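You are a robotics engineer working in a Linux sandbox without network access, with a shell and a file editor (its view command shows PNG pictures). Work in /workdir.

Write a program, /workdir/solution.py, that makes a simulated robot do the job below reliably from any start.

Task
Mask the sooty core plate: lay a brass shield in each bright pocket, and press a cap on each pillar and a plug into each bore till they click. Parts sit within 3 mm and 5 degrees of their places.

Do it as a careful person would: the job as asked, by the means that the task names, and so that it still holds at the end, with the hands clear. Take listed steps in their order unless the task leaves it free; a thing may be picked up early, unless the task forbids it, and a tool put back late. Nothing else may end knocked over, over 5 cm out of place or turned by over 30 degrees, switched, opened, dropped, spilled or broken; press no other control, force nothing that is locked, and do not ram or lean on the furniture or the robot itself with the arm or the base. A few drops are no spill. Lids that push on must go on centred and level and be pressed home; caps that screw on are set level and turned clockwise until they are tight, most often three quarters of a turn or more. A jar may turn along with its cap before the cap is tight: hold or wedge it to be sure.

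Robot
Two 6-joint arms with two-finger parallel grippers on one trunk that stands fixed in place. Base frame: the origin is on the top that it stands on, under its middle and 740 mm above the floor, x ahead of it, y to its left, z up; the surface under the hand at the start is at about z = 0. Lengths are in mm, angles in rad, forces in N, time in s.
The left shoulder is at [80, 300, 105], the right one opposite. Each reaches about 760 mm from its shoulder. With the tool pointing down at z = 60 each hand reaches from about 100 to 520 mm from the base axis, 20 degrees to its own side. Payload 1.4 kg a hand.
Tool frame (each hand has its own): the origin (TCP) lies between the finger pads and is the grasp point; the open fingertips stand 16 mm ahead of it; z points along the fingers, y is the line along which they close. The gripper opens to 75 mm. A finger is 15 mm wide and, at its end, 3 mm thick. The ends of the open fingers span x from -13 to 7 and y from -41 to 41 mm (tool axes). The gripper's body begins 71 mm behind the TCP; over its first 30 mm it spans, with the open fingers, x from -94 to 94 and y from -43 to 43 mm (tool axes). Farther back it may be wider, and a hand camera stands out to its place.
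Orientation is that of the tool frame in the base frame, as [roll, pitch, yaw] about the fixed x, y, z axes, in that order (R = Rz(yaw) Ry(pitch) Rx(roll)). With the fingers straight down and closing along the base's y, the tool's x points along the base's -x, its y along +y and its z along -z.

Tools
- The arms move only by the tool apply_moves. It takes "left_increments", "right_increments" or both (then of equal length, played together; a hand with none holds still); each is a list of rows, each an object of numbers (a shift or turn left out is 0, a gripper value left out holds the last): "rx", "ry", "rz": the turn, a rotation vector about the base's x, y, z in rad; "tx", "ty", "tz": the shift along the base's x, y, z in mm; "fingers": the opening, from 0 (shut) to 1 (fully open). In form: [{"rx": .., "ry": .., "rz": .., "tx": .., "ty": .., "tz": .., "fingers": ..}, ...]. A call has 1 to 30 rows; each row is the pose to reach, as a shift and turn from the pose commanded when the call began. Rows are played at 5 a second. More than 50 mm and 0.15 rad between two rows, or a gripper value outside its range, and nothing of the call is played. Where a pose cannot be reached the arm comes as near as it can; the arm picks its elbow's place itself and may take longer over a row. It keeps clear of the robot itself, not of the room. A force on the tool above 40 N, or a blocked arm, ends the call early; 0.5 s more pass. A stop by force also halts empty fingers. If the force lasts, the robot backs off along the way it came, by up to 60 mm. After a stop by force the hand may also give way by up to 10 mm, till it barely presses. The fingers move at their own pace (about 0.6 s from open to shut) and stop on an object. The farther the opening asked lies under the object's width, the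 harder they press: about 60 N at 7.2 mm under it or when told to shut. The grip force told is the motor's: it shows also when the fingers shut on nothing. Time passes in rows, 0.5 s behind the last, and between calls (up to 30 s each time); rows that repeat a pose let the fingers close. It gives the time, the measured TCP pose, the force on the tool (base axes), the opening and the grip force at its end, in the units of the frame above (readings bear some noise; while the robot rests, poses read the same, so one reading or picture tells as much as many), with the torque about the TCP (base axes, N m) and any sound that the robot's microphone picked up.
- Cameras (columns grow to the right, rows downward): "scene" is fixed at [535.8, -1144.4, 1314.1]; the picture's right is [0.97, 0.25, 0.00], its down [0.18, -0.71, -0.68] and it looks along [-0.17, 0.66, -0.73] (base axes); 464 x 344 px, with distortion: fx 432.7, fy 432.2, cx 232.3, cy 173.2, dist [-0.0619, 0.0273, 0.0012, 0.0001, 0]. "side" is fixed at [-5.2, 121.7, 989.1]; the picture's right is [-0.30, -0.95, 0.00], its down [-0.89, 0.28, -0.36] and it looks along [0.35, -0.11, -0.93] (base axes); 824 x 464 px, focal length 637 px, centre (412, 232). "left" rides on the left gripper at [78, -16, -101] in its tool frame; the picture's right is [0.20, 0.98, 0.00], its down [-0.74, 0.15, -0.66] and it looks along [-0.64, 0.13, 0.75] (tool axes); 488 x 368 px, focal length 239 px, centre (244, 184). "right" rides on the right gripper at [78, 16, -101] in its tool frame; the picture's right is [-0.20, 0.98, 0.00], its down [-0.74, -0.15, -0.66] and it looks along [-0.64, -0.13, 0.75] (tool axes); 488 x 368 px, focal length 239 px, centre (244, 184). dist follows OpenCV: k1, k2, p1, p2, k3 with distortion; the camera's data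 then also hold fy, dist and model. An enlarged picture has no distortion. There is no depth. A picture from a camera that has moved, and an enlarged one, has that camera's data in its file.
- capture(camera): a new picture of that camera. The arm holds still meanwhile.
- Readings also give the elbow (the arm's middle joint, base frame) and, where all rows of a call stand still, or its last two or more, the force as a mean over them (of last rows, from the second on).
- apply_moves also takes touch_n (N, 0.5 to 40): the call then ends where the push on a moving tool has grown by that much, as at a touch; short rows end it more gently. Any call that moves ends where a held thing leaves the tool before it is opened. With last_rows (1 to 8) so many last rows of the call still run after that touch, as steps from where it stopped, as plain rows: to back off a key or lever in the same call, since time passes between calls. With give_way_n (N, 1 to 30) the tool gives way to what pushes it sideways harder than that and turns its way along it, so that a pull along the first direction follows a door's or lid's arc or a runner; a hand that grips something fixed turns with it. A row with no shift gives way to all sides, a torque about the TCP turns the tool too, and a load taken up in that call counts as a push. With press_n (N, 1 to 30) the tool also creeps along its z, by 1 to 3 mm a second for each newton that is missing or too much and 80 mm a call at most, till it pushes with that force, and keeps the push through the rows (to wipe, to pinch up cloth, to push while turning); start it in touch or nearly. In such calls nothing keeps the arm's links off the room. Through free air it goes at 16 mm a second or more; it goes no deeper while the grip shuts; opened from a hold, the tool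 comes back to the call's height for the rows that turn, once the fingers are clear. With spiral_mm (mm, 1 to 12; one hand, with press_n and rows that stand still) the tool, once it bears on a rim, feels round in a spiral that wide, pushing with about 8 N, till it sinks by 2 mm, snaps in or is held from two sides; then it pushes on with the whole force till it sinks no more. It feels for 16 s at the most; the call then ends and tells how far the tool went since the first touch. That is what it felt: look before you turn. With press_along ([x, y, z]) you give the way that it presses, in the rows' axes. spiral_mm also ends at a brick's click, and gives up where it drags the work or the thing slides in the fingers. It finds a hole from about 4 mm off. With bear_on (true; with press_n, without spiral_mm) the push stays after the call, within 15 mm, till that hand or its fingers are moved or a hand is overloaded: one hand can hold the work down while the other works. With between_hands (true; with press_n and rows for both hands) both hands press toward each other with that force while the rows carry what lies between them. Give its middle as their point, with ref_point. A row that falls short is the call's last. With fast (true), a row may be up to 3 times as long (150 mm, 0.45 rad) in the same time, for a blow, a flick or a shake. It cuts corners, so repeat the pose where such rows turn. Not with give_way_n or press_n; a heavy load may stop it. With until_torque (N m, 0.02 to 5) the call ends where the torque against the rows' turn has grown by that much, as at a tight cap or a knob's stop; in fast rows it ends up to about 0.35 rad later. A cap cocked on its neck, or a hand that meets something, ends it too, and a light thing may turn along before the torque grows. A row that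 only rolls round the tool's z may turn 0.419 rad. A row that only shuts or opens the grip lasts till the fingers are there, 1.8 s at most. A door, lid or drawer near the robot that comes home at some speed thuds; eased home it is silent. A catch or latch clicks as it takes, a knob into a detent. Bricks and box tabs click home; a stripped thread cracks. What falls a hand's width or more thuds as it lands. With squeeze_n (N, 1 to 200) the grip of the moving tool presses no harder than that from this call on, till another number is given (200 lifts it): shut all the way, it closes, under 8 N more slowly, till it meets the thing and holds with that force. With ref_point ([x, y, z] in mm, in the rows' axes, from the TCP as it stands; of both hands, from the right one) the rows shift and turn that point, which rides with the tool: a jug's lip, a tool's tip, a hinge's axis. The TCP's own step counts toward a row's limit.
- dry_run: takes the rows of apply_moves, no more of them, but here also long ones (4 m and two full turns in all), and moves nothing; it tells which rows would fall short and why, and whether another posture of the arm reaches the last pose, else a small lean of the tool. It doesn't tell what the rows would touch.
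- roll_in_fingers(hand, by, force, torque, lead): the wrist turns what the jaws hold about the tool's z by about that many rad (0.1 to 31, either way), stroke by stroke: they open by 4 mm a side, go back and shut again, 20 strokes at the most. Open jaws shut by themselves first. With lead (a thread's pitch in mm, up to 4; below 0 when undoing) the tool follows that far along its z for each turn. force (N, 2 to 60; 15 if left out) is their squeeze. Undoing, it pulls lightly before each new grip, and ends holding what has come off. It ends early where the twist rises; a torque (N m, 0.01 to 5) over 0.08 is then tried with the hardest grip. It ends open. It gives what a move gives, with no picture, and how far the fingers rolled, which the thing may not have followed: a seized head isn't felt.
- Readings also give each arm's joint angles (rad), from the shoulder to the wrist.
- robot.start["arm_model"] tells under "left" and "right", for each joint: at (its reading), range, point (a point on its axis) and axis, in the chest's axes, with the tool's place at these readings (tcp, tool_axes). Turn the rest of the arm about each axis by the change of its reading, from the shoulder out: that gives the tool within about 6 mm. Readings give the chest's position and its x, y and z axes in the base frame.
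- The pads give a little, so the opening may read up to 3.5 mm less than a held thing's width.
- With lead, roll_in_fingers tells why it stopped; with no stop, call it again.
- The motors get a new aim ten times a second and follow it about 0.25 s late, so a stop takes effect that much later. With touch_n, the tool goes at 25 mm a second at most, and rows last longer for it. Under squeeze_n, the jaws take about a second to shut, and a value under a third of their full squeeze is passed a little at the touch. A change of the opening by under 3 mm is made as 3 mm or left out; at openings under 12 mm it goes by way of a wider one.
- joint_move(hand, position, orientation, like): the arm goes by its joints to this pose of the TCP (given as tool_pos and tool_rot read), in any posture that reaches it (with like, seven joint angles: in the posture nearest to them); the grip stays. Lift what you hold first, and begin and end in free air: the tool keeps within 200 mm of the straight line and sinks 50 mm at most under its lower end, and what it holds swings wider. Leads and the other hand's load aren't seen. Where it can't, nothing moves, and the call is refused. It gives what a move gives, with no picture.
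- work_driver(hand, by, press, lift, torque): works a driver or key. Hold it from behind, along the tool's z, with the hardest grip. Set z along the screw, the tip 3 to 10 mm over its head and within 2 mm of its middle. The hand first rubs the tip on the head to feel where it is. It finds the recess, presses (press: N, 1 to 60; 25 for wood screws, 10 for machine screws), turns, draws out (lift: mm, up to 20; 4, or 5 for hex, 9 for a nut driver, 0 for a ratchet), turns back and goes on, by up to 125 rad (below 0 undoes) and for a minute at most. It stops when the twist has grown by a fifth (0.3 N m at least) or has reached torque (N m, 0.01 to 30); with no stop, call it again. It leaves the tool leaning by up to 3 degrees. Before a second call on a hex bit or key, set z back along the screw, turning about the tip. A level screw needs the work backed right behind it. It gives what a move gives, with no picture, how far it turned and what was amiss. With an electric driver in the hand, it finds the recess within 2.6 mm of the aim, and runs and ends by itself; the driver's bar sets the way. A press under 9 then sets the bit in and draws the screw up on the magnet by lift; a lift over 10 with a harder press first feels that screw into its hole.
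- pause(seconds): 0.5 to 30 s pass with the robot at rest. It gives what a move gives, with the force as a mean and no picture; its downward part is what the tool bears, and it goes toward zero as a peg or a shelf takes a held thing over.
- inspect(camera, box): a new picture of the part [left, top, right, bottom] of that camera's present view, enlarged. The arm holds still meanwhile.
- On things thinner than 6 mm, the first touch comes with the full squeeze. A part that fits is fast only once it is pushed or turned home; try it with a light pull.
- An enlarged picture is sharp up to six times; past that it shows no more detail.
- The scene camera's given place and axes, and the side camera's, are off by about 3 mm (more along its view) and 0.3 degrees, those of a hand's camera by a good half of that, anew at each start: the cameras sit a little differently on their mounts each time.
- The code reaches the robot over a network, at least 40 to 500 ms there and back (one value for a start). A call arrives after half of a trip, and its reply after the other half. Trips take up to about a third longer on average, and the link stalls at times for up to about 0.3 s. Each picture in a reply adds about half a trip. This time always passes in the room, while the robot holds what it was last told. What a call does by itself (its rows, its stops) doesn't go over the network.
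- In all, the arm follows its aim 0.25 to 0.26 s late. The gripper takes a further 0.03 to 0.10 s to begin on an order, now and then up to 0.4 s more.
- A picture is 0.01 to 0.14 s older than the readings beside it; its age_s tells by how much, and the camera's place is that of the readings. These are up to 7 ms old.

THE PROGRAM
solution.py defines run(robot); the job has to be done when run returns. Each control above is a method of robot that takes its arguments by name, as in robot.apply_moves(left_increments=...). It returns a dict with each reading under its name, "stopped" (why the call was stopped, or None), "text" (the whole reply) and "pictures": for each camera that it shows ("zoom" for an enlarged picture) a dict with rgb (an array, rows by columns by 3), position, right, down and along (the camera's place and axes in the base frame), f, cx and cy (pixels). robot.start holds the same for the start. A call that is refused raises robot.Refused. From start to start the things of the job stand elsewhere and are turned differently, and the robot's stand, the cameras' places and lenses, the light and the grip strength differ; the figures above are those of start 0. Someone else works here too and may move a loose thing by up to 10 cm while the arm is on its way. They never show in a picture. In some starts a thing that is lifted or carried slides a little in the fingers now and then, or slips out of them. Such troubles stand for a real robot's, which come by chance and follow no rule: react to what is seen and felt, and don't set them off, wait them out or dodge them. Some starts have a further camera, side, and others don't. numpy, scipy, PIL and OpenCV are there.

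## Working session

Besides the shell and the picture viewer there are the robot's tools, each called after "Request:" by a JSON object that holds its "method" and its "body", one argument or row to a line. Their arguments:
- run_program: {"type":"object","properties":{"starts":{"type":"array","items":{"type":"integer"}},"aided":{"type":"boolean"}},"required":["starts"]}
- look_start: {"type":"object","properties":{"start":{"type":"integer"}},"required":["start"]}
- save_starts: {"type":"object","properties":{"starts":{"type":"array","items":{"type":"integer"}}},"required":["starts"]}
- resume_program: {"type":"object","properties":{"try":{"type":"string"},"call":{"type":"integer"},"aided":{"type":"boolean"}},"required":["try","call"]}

Start 0 reads:
time_s: 0.0
left_tool_pos: [397.2, 294.4, 116.2]
left_tool_rot: [-3.13, -0.012, -3.14]
left_force: [-0.2, -0.7, -0.2]
left_ft_torque: [0.0, -0.04, -0.04]
left_finger_gap: 74.9
left_finger_force: 0.1
left_joint angles: [0.009, 0.438, 0.0, 1.326, 1.389, 1.559, 0.01]
left_elbow: [191.9, 299.1, 344.0]
right_tool_pos: [399.4, -295.7, 120.9]
right_tool_rot: [3.13, -0.016, -3.122]
right_force: [-0.5, 0.0, -0.1]
right_ft_torque: [0.0, 0.0, -0.02]
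right_finger_gap: 74.9
right_finger_force: 0.1
right_joint angles: [0.009, 0.454, 0.0, 1.286, 1.419, 1.559, -0.01]
right_elbow: [196.0, -299.1, 342.0]
chest position: [-0.2, 0.1, 104.9]
chest axes: [[1.0, 0.0, 0.0], [0.0, 1.0, 0.0], [0.0, 0.0, 1.0]]
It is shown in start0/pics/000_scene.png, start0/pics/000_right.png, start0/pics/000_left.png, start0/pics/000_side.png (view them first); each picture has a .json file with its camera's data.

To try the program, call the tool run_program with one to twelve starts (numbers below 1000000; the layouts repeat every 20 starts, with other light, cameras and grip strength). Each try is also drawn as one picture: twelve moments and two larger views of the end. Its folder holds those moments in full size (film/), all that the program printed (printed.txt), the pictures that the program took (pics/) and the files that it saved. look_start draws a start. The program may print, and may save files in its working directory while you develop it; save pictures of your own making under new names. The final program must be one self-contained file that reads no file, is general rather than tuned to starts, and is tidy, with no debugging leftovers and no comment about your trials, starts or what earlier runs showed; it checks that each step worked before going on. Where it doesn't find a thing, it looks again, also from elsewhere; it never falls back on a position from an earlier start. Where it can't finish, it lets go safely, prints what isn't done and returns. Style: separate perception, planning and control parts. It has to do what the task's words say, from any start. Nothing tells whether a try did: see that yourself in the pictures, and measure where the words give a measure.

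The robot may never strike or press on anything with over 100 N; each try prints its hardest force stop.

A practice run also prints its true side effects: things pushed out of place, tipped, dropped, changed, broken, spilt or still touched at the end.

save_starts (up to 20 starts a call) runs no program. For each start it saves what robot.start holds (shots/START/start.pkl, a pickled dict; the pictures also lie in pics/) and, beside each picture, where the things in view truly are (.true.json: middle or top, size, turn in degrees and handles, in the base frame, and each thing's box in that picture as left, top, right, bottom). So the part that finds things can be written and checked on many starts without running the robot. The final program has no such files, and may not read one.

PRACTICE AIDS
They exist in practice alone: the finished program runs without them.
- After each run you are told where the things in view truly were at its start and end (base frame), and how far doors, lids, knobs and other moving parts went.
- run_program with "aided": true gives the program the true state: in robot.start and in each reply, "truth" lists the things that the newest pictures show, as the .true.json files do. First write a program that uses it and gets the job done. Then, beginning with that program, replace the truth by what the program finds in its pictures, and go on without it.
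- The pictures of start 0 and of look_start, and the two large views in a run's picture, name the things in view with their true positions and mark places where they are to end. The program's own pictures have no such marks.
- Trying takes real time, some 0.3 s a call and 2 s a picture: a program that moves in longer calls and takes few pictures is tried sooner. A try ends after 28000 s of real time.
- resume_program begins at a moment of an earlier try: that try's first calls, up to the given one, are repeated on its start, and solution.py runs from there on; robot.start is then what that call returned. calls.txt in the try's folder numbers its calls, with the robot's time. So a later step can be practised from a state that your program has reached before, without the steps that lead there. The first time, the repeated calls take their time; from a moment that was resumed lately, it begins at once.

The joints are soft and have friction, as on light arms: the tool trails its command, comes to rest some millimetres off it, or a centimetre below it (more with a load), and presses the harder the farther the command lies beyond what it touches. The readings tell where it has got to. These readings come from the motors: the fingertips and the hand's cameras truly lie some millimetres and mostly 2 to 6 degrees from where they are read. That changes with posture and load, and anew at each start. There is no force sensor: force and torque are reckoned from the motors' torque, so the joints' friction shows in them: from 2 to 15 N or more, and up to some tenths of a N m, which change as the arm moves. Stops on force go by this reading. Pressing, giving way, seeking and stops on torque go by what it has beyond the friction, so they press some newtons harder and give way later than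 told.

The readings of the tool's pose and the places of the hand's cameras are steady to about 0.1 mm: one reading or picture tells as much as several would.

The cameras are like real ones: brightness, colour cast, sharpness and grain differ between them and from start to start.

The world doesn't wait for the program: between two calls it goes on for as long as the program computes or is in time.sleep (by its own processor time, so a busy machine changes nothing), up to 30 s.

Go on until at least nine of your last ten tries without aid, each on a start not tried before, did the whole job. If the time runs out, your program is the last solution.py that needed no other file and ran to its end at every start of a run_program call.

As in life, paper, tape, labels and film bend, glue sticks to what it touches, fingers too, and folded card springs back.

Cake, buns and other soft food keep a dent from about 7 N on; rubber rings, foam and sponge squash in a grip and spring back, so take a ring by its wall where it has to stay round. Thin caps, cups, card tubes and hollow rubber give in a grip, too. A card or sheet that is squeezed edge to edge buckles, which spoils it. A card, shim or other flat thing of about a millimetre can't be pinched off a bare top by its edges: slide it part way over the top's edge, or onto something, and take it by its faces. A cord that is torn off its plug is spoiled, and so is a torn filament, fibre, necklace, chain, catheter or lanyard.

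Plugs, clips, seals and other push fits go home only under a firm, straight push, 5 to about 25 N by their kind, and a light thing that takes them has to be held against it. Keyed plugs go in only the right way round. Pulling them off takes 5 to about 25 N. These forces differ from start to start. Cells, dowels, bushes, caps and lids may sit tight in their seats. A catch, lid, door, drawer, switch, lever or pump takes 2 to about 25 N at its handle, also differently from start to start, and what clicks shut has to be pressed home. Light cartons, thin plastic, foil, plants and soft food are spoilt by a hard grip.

```bash
cd /workdir; ls -laR . | head -50; for f in start0/pics/*.json; do echo $f; cat $f; echo; done; nproc; free -g; python3 -V
```

```text
.:
total 16
drwxr-xr-x  4 agent agent 4096 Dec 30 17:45 .
drwxr-xr-x 22 root  root  4096 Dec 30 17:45 ..
drwxr-xr-x  2 agent agent 4096 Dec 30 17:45 pics
drwxr-xr-x  3 agent agent 4096 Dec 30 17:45 start0

./pics:
total 8
drwxr-xr-x 2 agent agent 4096 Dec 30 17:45 .
drwxr-xr-x 4 agent agent 4096 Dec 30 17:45 ..

./start0:
total 12
drwxr-xr-x 3 agent agent 4096 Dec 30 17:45 .
drwxr-xr-x 4 agent agent 4096 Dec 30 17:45 ..
drwxr-xr-x 2 agent agent 4096 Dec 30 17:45 pics

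./start0/pics:
total 1268
drwxr-xr-x 2 agent agent   4096 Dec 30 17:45 .
drwxr-xr-x 3 agent agent   4096 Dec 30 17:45 ..
-rw-r--r-- 1 agent agent    195 Jan  1  1970 000_left.json
-rw-r--r-- 1 agent agent 238224 Jan  1  1970 000_left.png
-rw-r--r-- 1 agent agent    194 Jan  1  1970 000_right.json
-rw-r--r-- 1 agent agent 265111 Jan  1  1970 000_right.png
-rw-r--r-- 1 agent agent    275 Jan  1  1970 000_scene.json
-rw-r--r-- 1 agent agent 237195 Jan  1  1970 000_scene.png
-rw-r--r-- 1 agent agent    195 Jan  1  1970 000_side.json
-rw-r--r-- 1 agent agent 527928 Jan  1  1970 000_side.png
start0/pics/000_left.json
{"position": [321.3, 280.1, 218.1], "right": [-0.2062, 0.9785, -0.0092], "down": [0.7457, 0.1633, 0.646], "along": [0.6336, 0.1264, -0.7633], "f": 238.9, "cx": 244.0, "cy": 184.0, "age_s": 0.098}
start0/pics/000_right.json
{"position": [322.8, -282.2, 222.7], "right": [0.1835, 0.983, 0.0092], "down": [0.752, -0.1465, 0.6428], "along": [0.6331, -0.111, -0.7661], "f": 238.9, "cx": 244.0, "cy": 184.0, "age_s": 0.089}
start0/pics/000_scene.json
{"position": [535.8, -1144.4, 1314.1], "right": [0.9681, 0.2506, 0.0], "down": [0.1827, -0.7057, -0.6846], "along": [-0.1715, 0.6627, -0.7289], "f": 432.7, "cx": 232.3, "cy": 173.2, "fy": 432.2, "dist": [-0.0619, 0.0273, 0.0012, 0.0001, 0], "model": "radial", "age_s": 0.094}
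start0/pics/000_side.json
{"position": [-5.2, 121.7, 989.1], "right": [-0.2983, -0.9545, 0.0], "down": [-0.8893, 0.2779, -0.3633], "along": [0.3467, -0.1084, -0.9317], "f": 637.4, "cx": 412.0, "cy": 232.0, "age_s": 0.085}
2
               total        used        free      shared  buff/cache   available
Mem:               3           0           3           0           0           3
Swap:              0           0           0
Python 3.13.15
```

View /workdir/start0/pics/000_scene.png

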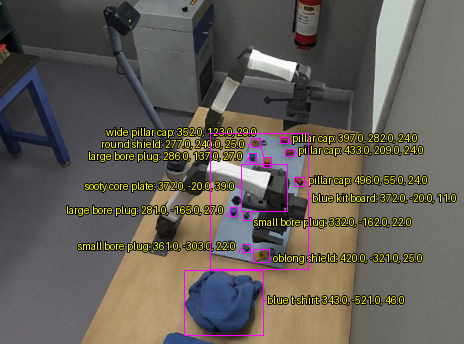

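View /workdir/start0/pics/000_side.png

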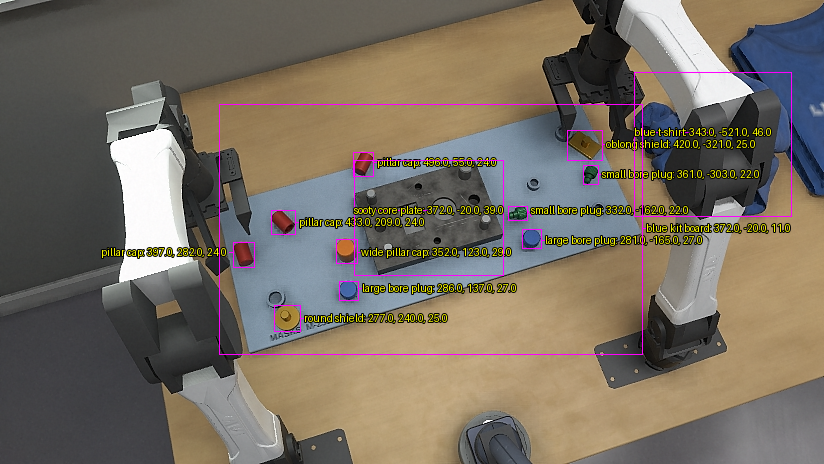

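View /workdir/start0/pics/000_left.png

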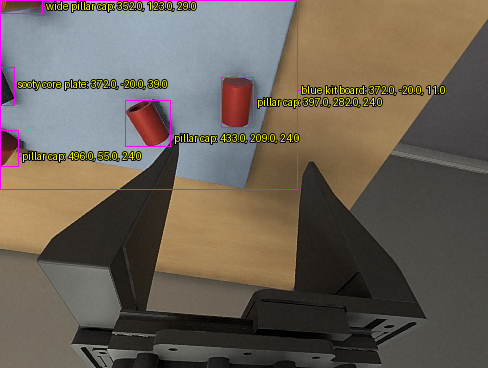

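View /workdir/start0/pics/000_right.png

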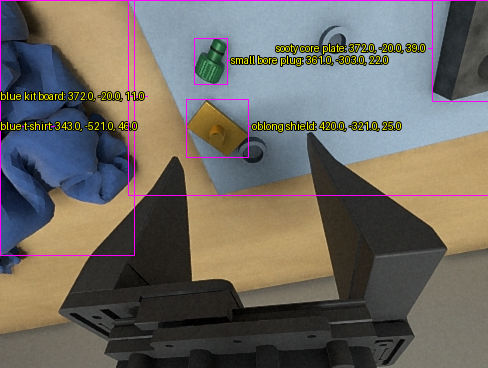

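Request:
{"method": "save_starts", "body": {
  "starts": [0,1,2,3,4,5,6,7,8,9,10,11,12,13,14,15,16,17,18,19]
}}

```text
shots/0: start.pkl, pics/000_scene.true.json, pics/000_right.true.json, pics/000_left.true.json, pics/000_side.true.json
shots/1: start.pkl, pics/000_scene.true.json, pics/000_right.true.json, pics/000_left.true.json, pics/000_side.true.json
shots/2: start.pkl, pics/000_scene.true.json, pics/000_right.true.json, pics/000_left.true.json, pics/000_side.true.json
shots/3: start.pkl, pics/000_scene.true.json, pics/000_right.true.json, pics/000_left.true.json, pics/000_side.true.json
shots/4: start.pkl, pics/000_scene.true.json, pics/000_right.true.json, pics/000_left.true.json, pics/000_side.true.json
shots/5: start.pkl, pics/000_scene.true.json, pics/000_right.true.json, pics/000_left.true.json, pics/000_side.true.json
shots/6: start.pkl, pics/000_scene.true.json, pics/000_right.true.json, pics/000_left.true.json, pics/000_side.true.json
shots/7: start.pkl, pics/000_scene.true.json, pics/000_right.true.json, pics/000_left.true.json, pics/000_side.true.json
shots/8: start.pkl, pics/000_scene.true.json, pics/000_right.true.json, pics/000_left.true.json, pics/000_side.true.json
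shots/9: start.pkl, pics/000_scene.true.json, pics/000_right.true.json, pics/000_left.true.json, pics/000_side.true.json
shots/10: start.pkl, pics/000_scene.true.json, pics/000_right.true.json, pics/000_left.true.json, pics/000_side.true.json
shots/11: start.pkl, pics/000_scene.true.json, pics/000_right.true.json, pics/000_left.true.json, pics/000_side.true.json
shots/12: start.pkl, pics/000_scene.true.json, pics/000_right.true.json, pics/000_left.true.json, pics/000_side.true.json
shots/13: start.pkl, pics/000_scene.true.json, pics/000_right.true.json, pics/000_left.true.json, pics/000_side.true.json
shots/14: start.pkl, pics/000_scene.true.json, pics/000_right.true.json, pics/000_left.true.json, pics/000_side.true.json
shots/15: start.pkl, pics/000_scene.true.json, pics/000_right.true.json, pics/000_left.true.json, pics/000_side.true.json
shots/16: start.pkl, pics/000_scene.true.json, pics/000_right.true.json, pics/000_left.true.json, pics/000_side.true.json
shots/17: start.pkl, pics/000_scene.true.json, pics/000_right.true.json, pics/000_left.true.json, pics/000_side.true.json
shots/18: start.pkl, pics/000_scene.true.json, pics/000_right.true.json, pics/000_left.true.json, pics/000_side.true.json
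shots/19: start.pkl, pics/000_scene.true.json, pics/000_right.true.json, pics/000_left.true.json, pics/000_side.true.json
```

```bash
cd /workdir; ls -R shots | head -40; ls pics | head; cat shots/0/pics/*side*.true.json; python3 -c "
import pickle
d=pickle.load(open('shots/0/start.pkl','rb'))
for k,v in d.items():
    if k=='pictures':
        for c,p in v.items(): print(c,{a:(b if a!='rgb' else b.shape) for a,b in p.items()})
    else: print(k,v)
"; pip list 2>/dev/null
```

```text
shots:
0
1
10
11
12
13
14
15
16
17
18
19
2
3
4
5
6
7
8
9

shots/0:
pics
start.pkl

shots/0/pics:
000_left.json
000_left.png
000_left.true.json
000_right.json
000_right.png
000_right.true.json
000_scene.json
000_scene.png
000_scene.true.json
000_side.json
000_side.png
000_side.true.json

{"time_s": 0.0, "things": [{"name": "oblong shield", "centre": [420.0, -321.0, 25.0], "size": [32.0, 50.0, 25.0], "yaw": 122.0, "tilt": 0, "foot_top_z": [12.0, 37.0], "box": [567, 130, 602, 160]}, {"name": "round shield", "centre": [277.0, 240.0, 25.0], "size": [40.0, 40.0, 25.0], "yaw": -65.0, "tilt": 0, "foot_top_z": [12.0, 37.0], "box": [274, 305, 300, 331]}, {"name": "pillar cap", "centre": [433.0, 209.0, 24.0], "size": [24.0, 24.0, 33.0], "yaw": -169.0, "tilt": 90, "foot_top_z": [12.0, 36.0], "box": [271, 210, 295, 234]}, {"name": "pillar cap", "centre": [496.0, 55.0, 24.0], "size": [24.0, 24.0, 33.0], "yaw": -74.0, "tilt": 90, "foot_top_z": [12.0, 36.0], "box": [353, 152, 373, 176]}, {"name": "pillar cap", "centre": [397.0, 282.0, 24.0], "size": [24.0, 24.0, 33.0], "yaw": 2.0, "tilt": 90, "foot_top_z": [12.0, 36.0], "box": [233, 242, 254, 267]}, {"name": "wide pillar cap", "centre": [352.0, 123.0, 29.0], "size": [30.0, 30.0, 33.0], "yaw": -102.0, "tilt": 0, "foot_top_z": [12.0, 45.0], "box": [336, 239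, 357, 263]}, {"name": "large bore plug", "centre": [281.0, -165.0, 27.0], "size": [27.0, 27.0, 29.0], "yaw": -93.0, "tilt": 0, "foot_top_z": [12.0, 41.0], "box": [522, 229, 541, 248]}, {"name": "large bore plug", "centre": [286.0, 137.0, 27.0], "size": [27.0, 27.0, 29.0], "yaw": -38.0, "tilt": 0, "foot_top_z": [12.0, 41.0], "box": [339, 281, 358, 300]}, {"name": "small bore plug", "centre": [332.0, -162.0, 22.0], "size": [20.0, 20.0, 29.0], "yaw": 89.0, "tilt": 90, "foot_top_z": [12.0, 32.0], "box": [508, 206, 527, 220]}, {"name": "small bore plug", "centre": [361.0, -303.0, 22.0], "size": [20.0, 20.0, 29.0], "yaw": 136.0, "tilt": 90, "foot_top_z": [12.0, 32.0], "box": [583, 165, 598, 184]}, {"name": "blue t-shirt", "centre": [343.0, -521.0, 46.0], "corners": [[226.0, -567.0, 10.0], [429.0, -609.0, 68.0], [445.0, -426.0, 15.0], [248.0, -441.0, 5.0]], "top_z": 141.0, "own_corners": [[386.0, -423.0, 2.0], [367.0, -455.0, 2.0], [303.0, -424.0, 31.0], [317.0, -425.0, 4.0]], "lies_open": 0.12, "neck": [322.0, -580.0, 79.0], "box": [634, 72, 791, 216]}, {"name": "sooty core plate", "centre": [372.0, -20.0, 39.0], "size": [210.0, 140.0, 54.0], "yaw": -90.0, "tilt": 0, "foot_top_z": [12.0, 66.0], "box": [354, 160, 503, 275]}, {"name": "blue kit board", "centre": [372.0, -20.0, 11.0], "size": [660.0, 260.0, 22.0], "yaw": -90.0, "tilt": 0, "foot_top_z": [0.0, 22.0], "box": [219, 104, 642, 354]}]}stopped None
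text time_s: 0.0
left_tool_pos: [397.2, 294.4, 116.2]
left_tool_rot: [-3.13, -0.012, -3.14]
left_force: [-0.2, -0.7, -0.2]
left_ft_torque: [0.0, -0.04, -0.04]
left_finger_gap: 74.9
left_finger_force: 0.1
left_joint angles: [0.009, 0.438, 0.0, 1.326, 1.389, 1.559, 0.01]
left_elbow: [191.9, 299.1, 344.0]
right_tool_pos: [399.4, -295.7, 120.9]
right_tool_rot: [3.13, -0.016, -3.122]
right_force: [-0.5, 0.0, -0.1]
right_ft_torque: [0.0, 0.0, -0.02]
right_finger_gap: 74.9
right_finger_force: 0.1
right_joint angles: [0.009, 0.454, 0.0, 1.286, 1.419, 1.559, -0.01]
right_elbow: [196.0, -299.1, 342.0]
chest position: [-0.2, 0.1, 104.9]
chest axes: [[1.0, 0.0, 0.0], [0.0, 1.0, 0.0], [0.0, 0.0, 1.0]]
time_s 0.0
left_tool_pos [397.2, 294.4, 116.2]
left_tool_rot [-3.13, -0.012, -3.14]
left_force [-0.2, -0.7, -0.2]
left_ft_torque [0.0, -0.04, -0.04]
left_finger_gap 74.9
left_finger_force 0.1
left_joint angles [0.009, 0.438, 0.0, 1.326, 1.389, 1.559, 0.01]
left_elbow [191.9, 299.1, 344.0]
right_tool_pos [399.4, -295.7, 120.9]
right_tool_rot [3.13, -0.016, -3.122]
right_force [-0.5, 0.0, -0.1]
right_ft_torque [0.0, 0.0, -0.02]
right_finger_gap 74.9
right_finger_force 0.1
right_joint angles [0.009, 0.454, 0.0, 1.286, 1.419, 1.559, -0.01]
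right_elbow [196.0, -299.1, 342.0]
chest position [-0.2, 0.1, 104.9]
chest axes [[1.0, 0.0, 0.0], [0.0, 1.0, 0.0], [0.0, 0.0, 1.0]]
scene {'position': array([  535.8, -1144.4,  1314.1]), 'right': array([0.9681, 0.2506, 0.    ]), 'down': array([ 0.1827, -0.7057, -0.6846]), 'along': array([-0.1715,  0.6627, -0.7289]), 'f': 432.7, 'cx': 232.3, 'cy': 173.2, 'fy': 432.2, 'dist': array([-0.0619,  0.0273,  0.0012,  0.0001,  0.    ]), 'model': 'radial', 'age_s': 0.094, 'rgb': (344, 464, 3)}
right {'position': array([ 322.8, -282.2,  222.7]), 'right': array([0.1835, 0.983 , 0.0092]), 'down': array([ 0.752 , -0.1465,  0.6428]), 'along': array([ 0.6331, -0.111 , -0.7661]), 'f': 238.9, 'cx': 244.0, 'cy': 184.0, 'age_s': 0.089, 'rgb': (368, 488, 3)}
left {'position': array([321.3, 280.1, 218.1]), 'right': array([-0.2062,  0.9785, -0.0092]), 'down': array([0.7457, 0.1633, 0.646 ]), 'along': array([ 0.6336,  0.1264, -0.7633]), 'f': 238.9, 'cx': 244.0, 'cy': 184.0, 'age_s': 0.098, 'rgb': (368, 488, 3)}
side {'position': array([ -5.2, 121.7, 989.1]), 'right': array([-0.2983, -0.9545,  0.    ]), 'down': array([-0.8893,  0.2779, -0.3633]), 'along': array([ 0.3467, -0.1084, -0.9317]), 'f': 637.4, 'cx': 412.0, 'cy': 232.0, 'age_s': 0.085, 'rgb': (464, 824, 3)}
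arm_model {'left': {'at': [0.00855, 0.4379, 0.0, 1.32593, 1.38893, 1.55806, 0.01082], 'range': [[-2.58309, 3.01942], [-1.53589, 2.05949], [0.0, 0.0], [0.03491, 3.05433], [-1.53589, 1.53589], [0.03491, 3.10669], [-2.05949, 2.05949]], 'point': [[60.0, 300.0, -40.9], [80.0, 299.8, 0.0], [80.0, 299.8, 0.0], [192.0, 298.8, 239.1], [443.9, 296.7, 251.0], [482.6, 296.4, 176.5], [442.7, 296.3, 141.7]], 'axis': [[0.0, 0.0, -1.0], [0.0086, 1.0, 0.0], [0.0, 0.0, 0.0], [0.0086, 1.0, 0.0], [0.0086, 1.0, 0.0], [0.9999, -0.0086, -0.0113], [0.0114, 0.0126, 0.9999]], 'slides': [False, False, False, False, False, False, False], 'tcp': [397.2, 294.5, 11.2], 'tool_axes': [[-0.9999, -0.0022, 0.0114], [-0.0023, 0.9999, -0.0126], [-0.0114, -0.0126, -0.9999]]}, 'right': {'at': [0.00838, 0.45326, 0.0, 1.28578, 1.41843, 1.55893, -0.011], 'range': [[-2.58309, 3.01942], [-1.53589, 2.05949], [0.0, 0.0], [0.03491, 3.05433], [-1.53589, 1.53589], [0.03491, 3.10669], [-2.05949, 2.05949]], 'point': [[60.0, -300.0, -40.9], [80.0, -299.8, 0.0], [80.0, -299.8, 0.0], [195.6, -298.8, 237.4], [447.2, -296.8, 255.5], [485.5, -296.5, 180.9], [445.5, -296.4, 146.2]], 'axis': [[0.0, 0.0, 1.0], [-0.0083, 1.0, 0.0], [0.0, 0.0, 0.0], [-0.0083, 1.0, 0.0], [-0.0083, 1.0, 0.0], [-0.9998, -0.0083, 0.0158], [-0.0159, 0.0118, -0.9998]], 'slides': [False, False, False, False, False, False, False], 'tcp': [399.4, -295.7, 15.9], 'tool_axes': [[-0.9997, -0.0193, 0.0157], [-0.0191, 0.9997, 0.0121], [-0.0159, 0.0118, -0.9998]]}}
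```

```bash
cd /workdir; python3 -c "
import json,glob,pickle
for s in range(20):
    d=pickle.load(open(f'shots/{s}/start.pkl','rb'))
    print('==',s,{c:(p['rgb'].shape[:2],p['f'],p['position'].tolist(), 'dist' in p) for c,p in d['pictures'].items()}, d['left_tool_pos'],d['right_tool_pos'])
    seen={}
    for f in sorted(glob.glob(f'shots/{s}/pics/*.true.json')):
        for t in json.load(open(f))['things']:
            seen[(t['name'],tuple(t.get('centre',[])))]=t
    for k,t in sorted(seen.items()):
        print('   ',t['name'],t.get('centre'),t.get('size'),t.get('yaw'),t.get('tilt'),t.get('foot_top_z'))
" > layouts.txt; head -100 layouts.txt; python3 -c "import cv2,scipy,numpy;print(cv2.__version__,scipy.__version__,numpy.__version__)"; python3 -c "import matplotlib"; python3 -c "import torch"; python3 -c "import sklearn"; python3 -c "import mujoco"; which gcc g++
```

```text
== 0 {'scene': ((344, 464), 432.7, [535.8, -1144.4, 1314.1], True), 'right': ((368, 488), 238.9, [322.8, -282.2, 222.7], False), 'left': ((368, 488), 238.9, [321.3, 280.1, 218.1], False), 'side': ((464, 824), 637.4, [-5.2, 121.7, 989.1], False)} [397.2, 294.4, 116.2] [399.4, -295.7, 120.9]
    blue kit board [372.0, -20.0, 11.0] [660.0, 260.0, 22.0] -90.0 0 [0.0, 22.0]
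    blue t-shirt [343.0, -521.0, 46.0] None None None None
    large bore plug [281.0, -165.0, 27.0] [27.0, 27.0, 29.0] -93.0 0 [12.0, 41.0]
    large bore plug [286.0, 137.0, 27.0] [27.0, 27.0, 29.0] -38.0 0 [12.0, 41.0]
    oblong shield [420.0, -321.0, 25.0] [32.0, 50.0, 25.0] 122.0 0 [12.0, 37.0]
    pillar cap [397.0, 282.0, 24.0] [24.0, 24.0, 33.0] 2.0 90 [12.0, 36.0]
    pillar cap [433.0, 209.0, 24.0] [24.0, 24.0, 33.0] -169.0 90 [12.0, 36.0]
    pillar cap [496.0, 55.0, 24.0] [24.0, 24.0, 33.0] -74.0 90 [12.0, 36.0]
    round shield [277.0, 240.0, 25.0] [40.0, 40.0, 25.0] -65.0 0 [12.0, 37.0]
    small bore plug [332.0, -162.0, 22.0] [20.0, 20.0, 29.0] 89.0 90 [12.0, 32.0]
    small bore plug [361.0, -303.0, 22.0] [20.0, 20.0, 29.0] 136.0 90 [12.0, 32.0]
    sooty core plate [372.0, -20.0, 39.0] [210.0, 140.0, 54.0] -90.0 0 [12.0, 66.0]
    wide pillar cap [352.0, 123.0, 29.0] [30.0, 30.0, 33.0] -102.0 0 [12.0, 45.0]
== 1 {'scene': ((344, 464), 432.7, [625.3, -1153.5, 1223.5], True), 'right': ((368, 488), 238.9, [321.1, -279.6, 226.7], False), 'left': ((368, 488), 238.9, [321.9, 278.4, 220.2], False), 'side': ((464, 824), 471.8, [359.7, 30.6, 1029.3], False)} [398.8, 293.9, 118.8] [395.4, -295.2, 123.9]
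    blue kit board [372.0, -20.0, 11.0] [660.0, 260.0, 22.0] -90.0 0 [0.0, 22.0]
    blue t-shirt [343.0, -521.0, 46.0] None None None None
    large bore plug [361.0, 288.0, 27.0] [27.0, 27.0, 29.0] -18.0 0 [12.0, 41.0]
    large bore plug [469.0, -260.0, 27.0] [27.0, 27.0, 29.0] -151.0 0 [12.0, 41.0]
    oblong shield [256.0, -218.0, 25.0] [32.0, 50.0, 25.0] -175.0 0 [12.0, 37.0]
    pillar cap [278.0, 175.0, 24.0] [24.0, 24.0, 33.0] 99.0 90 [12.0, 36.0]
    pillar cap [427.0, 223.0, 24.0] [24.0, 24.0, 33.0] -63.0 90 [12.0, 36.0]
    pillar cap [520.0, -106.0, 17.0] [24.0, 24.0, 33.0] -2.0 114 [-1.0, 35.0]
    round shield [365.0, 201.0, 25.0] [40.0, 40.0, 25.0] -112.0 0 [12.0, 37.0]
    small bore plug [268.0, -93.0, 22.0] [20.0, 20.0, 29.0] -79.0 90 [12.0, 32.0]
    small bore plug [484.0, 44.0, 22.0] [20.0, 20.0, 29.0] 167.0 90 [12.0, 32.0]
    sooty core plate [372.0, -20.0, 39.0] [210.0, 140.0, 54.0] -90.0 0 [12.0, 66.0]
    wide pillar cap [495.0, -30.0, 29.0] [30.0, 30.0, 33.0] -112.0 0 [12.0, 45.0]
== 2 {'scene': ((344, 464), 432.7, [546.2, 836.5, 969.8], True), 'right': ((368, 488), 238.9, [321.8, -279.5, 225.5], False), 'left': ((368, 488), 238.9, [320.2, 280.5, 212.2], False), 'side': ((464, 824), 509.8, [244.0, -67.4, 1016.4], False)} [396.6, 294.6, 110.0] [399.5, -294.4, 125.1]
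    blue kit board [372.0, -20.0, 11.0] [660.0, 260.0, 22.0] -90.0 0 [0.0, 22.0]
    blue t-shirt [343.0, -521.0, 46.0] None None None None
    large bore plug [284.0, -162.0, 27.0] [27.0, 27.0, 29.0] -133.0 0 [12.0, 41.0]
    large bore plug [312.0, 250.0, 27.0] [27.0, 27.0, 29.0] -90.0 0 [12.0, 41.0]
    oblong shield [300.0, -244.0, 25.0] [32.0, 50.0, 25.0] 91.0 0 [12.0, 37.0]
    pillar cap [277.0, 208.0, 24.0] [24.0, 24.0, 33.0] -154.0 90 [12.0, 36.0]
    pillar cap [463.0, 266.0, 24.0] [24.0, 24.0, 33.0] 40.0 90 [12.0, 36.0]
    pillar cap [487.0, -121.0, 24.0] [24.0, 24.0, 33.0] 178.0 90 [12.0, 36.0]
    round shield [368.0, 266.0, 25.0] [40.0, 40.0, 25.0] 68.0 0 [12.0, 37.0]
    small bore plug [356.0, -196.0, 22.0] [20.0, 20.0, 29.0] -150.0 90 [12.0, 32.0]
    small bore plug [377.0, -280.0, 22.0] [20.0, 20.0, 29.0] 168.0 90 [12.0, 32.0]
    sooty core plate [372.0, -20.0, 39.0] [210.0, 140.0, 54.0] -90.0 0 [12.0, 66.0]
    wide pillar cap [492.0, 140.0, 29.0] [30.0, 30.0, 33.0] -16.0 0 [12.0, 45.0]
== 3 {'scene': ((344, 464), 432.7, [245.8, -697.6, 1124.5], True), 'right': ((368, 488), 238.9, [322.4, -280.3, 222.7], False), 'left': ((368, 488), 238.9, [317.6, 278.8, 219.3], False), 'side': ((464, 824), 566.1, [472.3, -66.7, 975.9], False)} [393.2, 295.0, 115.9] [397.9, -294.4, 120.5]
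    blue kit board [372.0, -20.0, 11.0] [660.0, 260.0, 22.0] -90.0 0 [0.0, 22.0]
    blue t-shirt [343.0, -521.0, 46.0] None None None None
    large bore plug [285.0, -235.0, 27.0] [27.0, 27.0, 29.0] 2.0 0 [12.0, 41.0]
    large bore plug [308.0, 193.0, 27.0] [27.0, 27.0, 29.0] 98.0 0 [12.0, 41.0]
    oblong shield [380.0, -263.0, 25.0] [32.0, 50.0, 25.0] 73.0 0 [12.0, 37.0]
    pillar cap [361.0, 261.0, 24.0] [24.0, 24.0, 33.0] -36.0 90 [12.0, 36.0]
    pillar cap [424.0, -160.0, 24.0] [24.0, 24.0, 33.0] -33.0 90 [12.0, 36.0]
    pillar cap [465.0, 231.0, 24.0] [24.0, 24.0, 33.0] -136.0 90 [12.0, 36.0]
    round shield [380.0, 208.0, 25.0] [40.0, 40.0, 25.0] -90.0 0 [12.0, 37.0]
    small bore plug [309.0, -314.0, 22.0] [20.0, 20.0, 29.0] 169.0 90 [12.0, 32.0]
    small bore plug [481.0, 41.0, 22.0] [20.0, 20.0, 29.0] 86.0 90 [12.0, 32.0]
    sooty core plate [372.0, -20.0, 39.0] [210.0, 140.0, 54.0] -90.0 0 [12.0, 66.0]
    wide pillar cap [532.0, -12.0, 15.0] [30.0, 30.0, 33.0] 92.0 90 [-3.0, 32.0]
== 4 {'scene': ((344, 464), 432.7, [-483.9, -1117.7, 1056.6], True), 'right': ((368, 488), 238.9, [323.3, -279.7, 222.3], False), 'left': ((368, 488), 238.9, [322.4, 280.5, 216.9], False), 'side': ((464, 824), 491.8, [285.4, 42.3, 1009.5], False)} [398.6, 295.1, 115.4] [398.9, -294.8, 120.7]
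    blue kit board [272.0, -20.0, 11.0] [660.0, 260.0, 22.0] -90.0 0 [0.0, 22.0]
    blue t-shirt [243.0, -521.0, 46.0] None None None None
    large bore plug [264.0, 257.0, 27.0] [27.0, 27.0, 29.0] 33.0 0 [12.0, 41.0]
    large bore plug [327.0, -249.0, 27.0] [27.0, 27.0, 29.0] 164.0 0 [12.0, 41.0]
    oblong shield [264.0, -259.0, 25.0] [32.0, 50.0, 25.0] 96.0 0 [12.0, 37.0]
    pillar cap [280.0, 199.0, 24.0] [24.0, 24.0, 33.0] -77.0 90 [12.0, 36.0]
    pillar cap [381.0, 242.0, 24.0] [24.0, 24.0, 33.0] -19.0 90 [12.0, 36.0]
    pillar cap [383.0, -120.0, 24.0] [24.0, 24.0, 33.0] 154.0 90 [12.0, 36.0]
    round shield [158.0, 25.0, 25.0] [40.0, 40.0, 25.0] -138.0 0 [12.0, 37.0]
    small bore plug [202.0, -295.0, 27.0] [20.0, 20.0, 29.0] -90.0 0 [12.0, 41.0]
    small bore plug [315.0, -164.0, 22.0] [20.0, 20.0, 29.0] -101.0 90 [12.0, 32.0]
    sooty core plate [272.0, -20.0, 39.0] [210.0, 140.0, 54.0] -90.0 0 [12.0, 66.0]
    wide pillar cap [225.0, 140.0, 29.0] [30.0, 30.0, 33.0] -43.0 0 [12.0, 45.0]
== 5 {'scene': ((344, 464), 432.7, [309.9, 747.2, 1142.6], True), 'right': ((368, 488), 238.9, [323.1, -279.4, 222.9], False), 'left': ((368, 488), 238.9, [319.9, 279.1, 217.7], False), 'side': ((464, 824), 497.1, [145.4, -82.4, 1036.0], False)} [397.2, 295.1, 115.7] [398.1, -294.9, 120.6]
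    blue kit board [322.0, 30.0, 11.0] [660.0, 260.0, 22.0] -90.0 0 [0.0, 22.0]
    blue t-shirt [293.0, -471.0, 46.0] None None None None
    large bore plug [280.0, -249.0, 27.0] [27.0, 27.0, 29.0] -96.0 0 [12.0, 41.0]
    large bore plug [305.0, 319.0, 27.0] [27.0, 27.0, 29.0] 100.0 0 [12.0, 41.0]
    oblong shield [339.0, -258.0, 25.0] [32.0, 50.0, 25.0] -14.0 0 [12.0, 37.0]
    pillar cap [218.0, 210.0, 24.0] [24.0, 24.0, 33.0] 93.0 90 [12.0, 36.0]
    pillar cap [393.0, -113.0, 24.0] [24.0, 24.0, 33.0] 110.0 90 [12.0, 36.0]
    pillar cap [410.0, 312.0, 24.0] [24.0, 24.0, 33.0] -87.0 90 [12.0, 36.0]
    round shield [330.0, 258.0, 25.0] [40.0, 40.0, 25.0] -90.0 0 [12.0, 37.0]
    small bore plug [241.0, -222.0, 22.0] [20.0, 20.0, 29.0] 59.0 90 [12.0, 32.0]
    small bore plug [302.0, -108.0, 22.0] [20.0, 20.0, 29.0] 59.0 90 [12.0, 32.0]
    sooty core plate [322.0, 30.0, 39.0] [210.0, 140.0, 54.0] -90.0 0 [12.0, 66.0]
    wide pillar cap [428.0, 81.0, 29.0] [30.0, 30.0, 33.0] -61.0 0 [12.0, 45.0]
== 6 {'scene': ((344, 464), 432.7, [-360.2, 890.0, 1336.2], True), 'right': ((368, 488), 238.9, [322.9, -279.9, 224.0], False), 'left': ((368, 488), 238.9, [318.6, 279.9, 222.0], False), 'side': ((464, 824), 482.4, [91.7, -114.8, 981.3], False)} [391.7, 295.0, 118.5] [398.1, -295.4, 121.6]
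    blue kit board [322.0, 30.0, 11.0] [660.0, 260.0, 22.0] -90.0 0 [0.0, 22.0]
    blue t-shirt [293.0, -471.0, 46.0] None None None None
    large bore plug [229.0, 289.0, 27.0] [27.0, 27.0, 29.0] 25.0 0 [12.0, 41.0]
    large bore plug [244.0, -218.0, 27.0] [27.0, 27.0, 29.0] 173.0 0 [12.0, 41.0]
    oblong shield [261.0, -118.0, 25.0] [32.0, 50.0, 25.0] 82.0 0 [12.0, 37.0]
    pillar cap [213.0, 61.0, 24.0] [24.0, 24.0, 33.0] -31.0 90 [12.0, 36.0]
    pillar cap [216.0, 210.0, 24.0] [24.0, 24.0, 33.0] 55.0 90 [12.0, 36.0]
    pillar cap [384.0, -138.0, 24.0] [24.0, 24.0, 33.0] -36.0 90 [12.0, 36.0]
    round shield [313.0, 284.0, 25.0] [40.0, 40.0, 25.0] 167.0 0 [12.0, 37.0]
    small bore plug [282.0, -203.0, 22.0] [20.0, 20.0, 29.0] 90.0 90 [12.0, 32.0]
    small bore plug [463.0, -74.0, 14.0] [20.0, 20.0, 29.0] -26.0 108 [0.0, 28.0]
    sooty core plate [322.0, 30.0, 39.0] [210.0, 140.0, 54.0] -90.0 0 [12.0, 66.0]
    wide pillar cap [426.0, 193.0, 29.0] [30.0, 30.0, 33.0] 149.0 0 [12.0, 45.0]
== 7 {'scene': ((344, 464), 383.7, [-290.5, 457.6, 714.1], True), 'right': ((368, 488), 238.9, [323.4, -279.3, 221.9], False), 'left': ((368, 488), 238.9, [322.6, 279.3, 217.3], False), 'side': ((464, 824), 546.7, [237.1, -54.0, 1053.7], False)} [398.4, 294.5, 115.6] [399.3, -294.7, 120.3]
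    blue kit board [372.0, 80.0, 11.0] [660.0, 260.0, 22.0] -90.0 0 [0.0, 22.0]
4.12.0 1.16.1 2.3.5Traceback (most recent call last):
  File "<string>", line 1, in <module>
    import matplotlib
ModuleNotFoundError: No module named 'matplotlib'
Traceback (most recent call last):
  File "<string>", line 1, in <module>
    import torch
ModuleNotFoundError: No module named 'torch'
Traceback (most recent call last):
  File "<string>", line 1, in <module>
    import sklearn
ModuleNotFoundError: No module named 'sklearn'
which: no gcc in (/usr/local/sbin:/usr/local/bin:/usr/sbin:/usr/bin:/sbin:/bin)
which: no g++ in (/usr/local/sbin:/usr/local/bin:/usr/sbin:/usr/bin:/sbin:/bin)
```

```bash
cd /workdir; mkdir -p v; python3 -c "
import cv2,numpy as np,os
ims=[]
for s in range(20):
    im=cv2.imread(f'shots/{s}/pics/000_scene.png'); im=cv2.resize(im,(464,344)); cv2.putText(im,str(s),(5,20),0,0.7,(0,255,255),2); ims.append(im)
cv2.imwrite('v/scenes.png',np.vstack([np.hstack(ims[i*4:i*4+4]) for i in range(5)]))
im=cv2.imread('shots/0/pics/000_side.png')[90:370,210:650]
cv2.imwrite('v/a.png',cv2.resize(im,None,fx=4,fy=4,interpolation=cv2.INTER_CUBIC))
"
```

```text
(no output)
```

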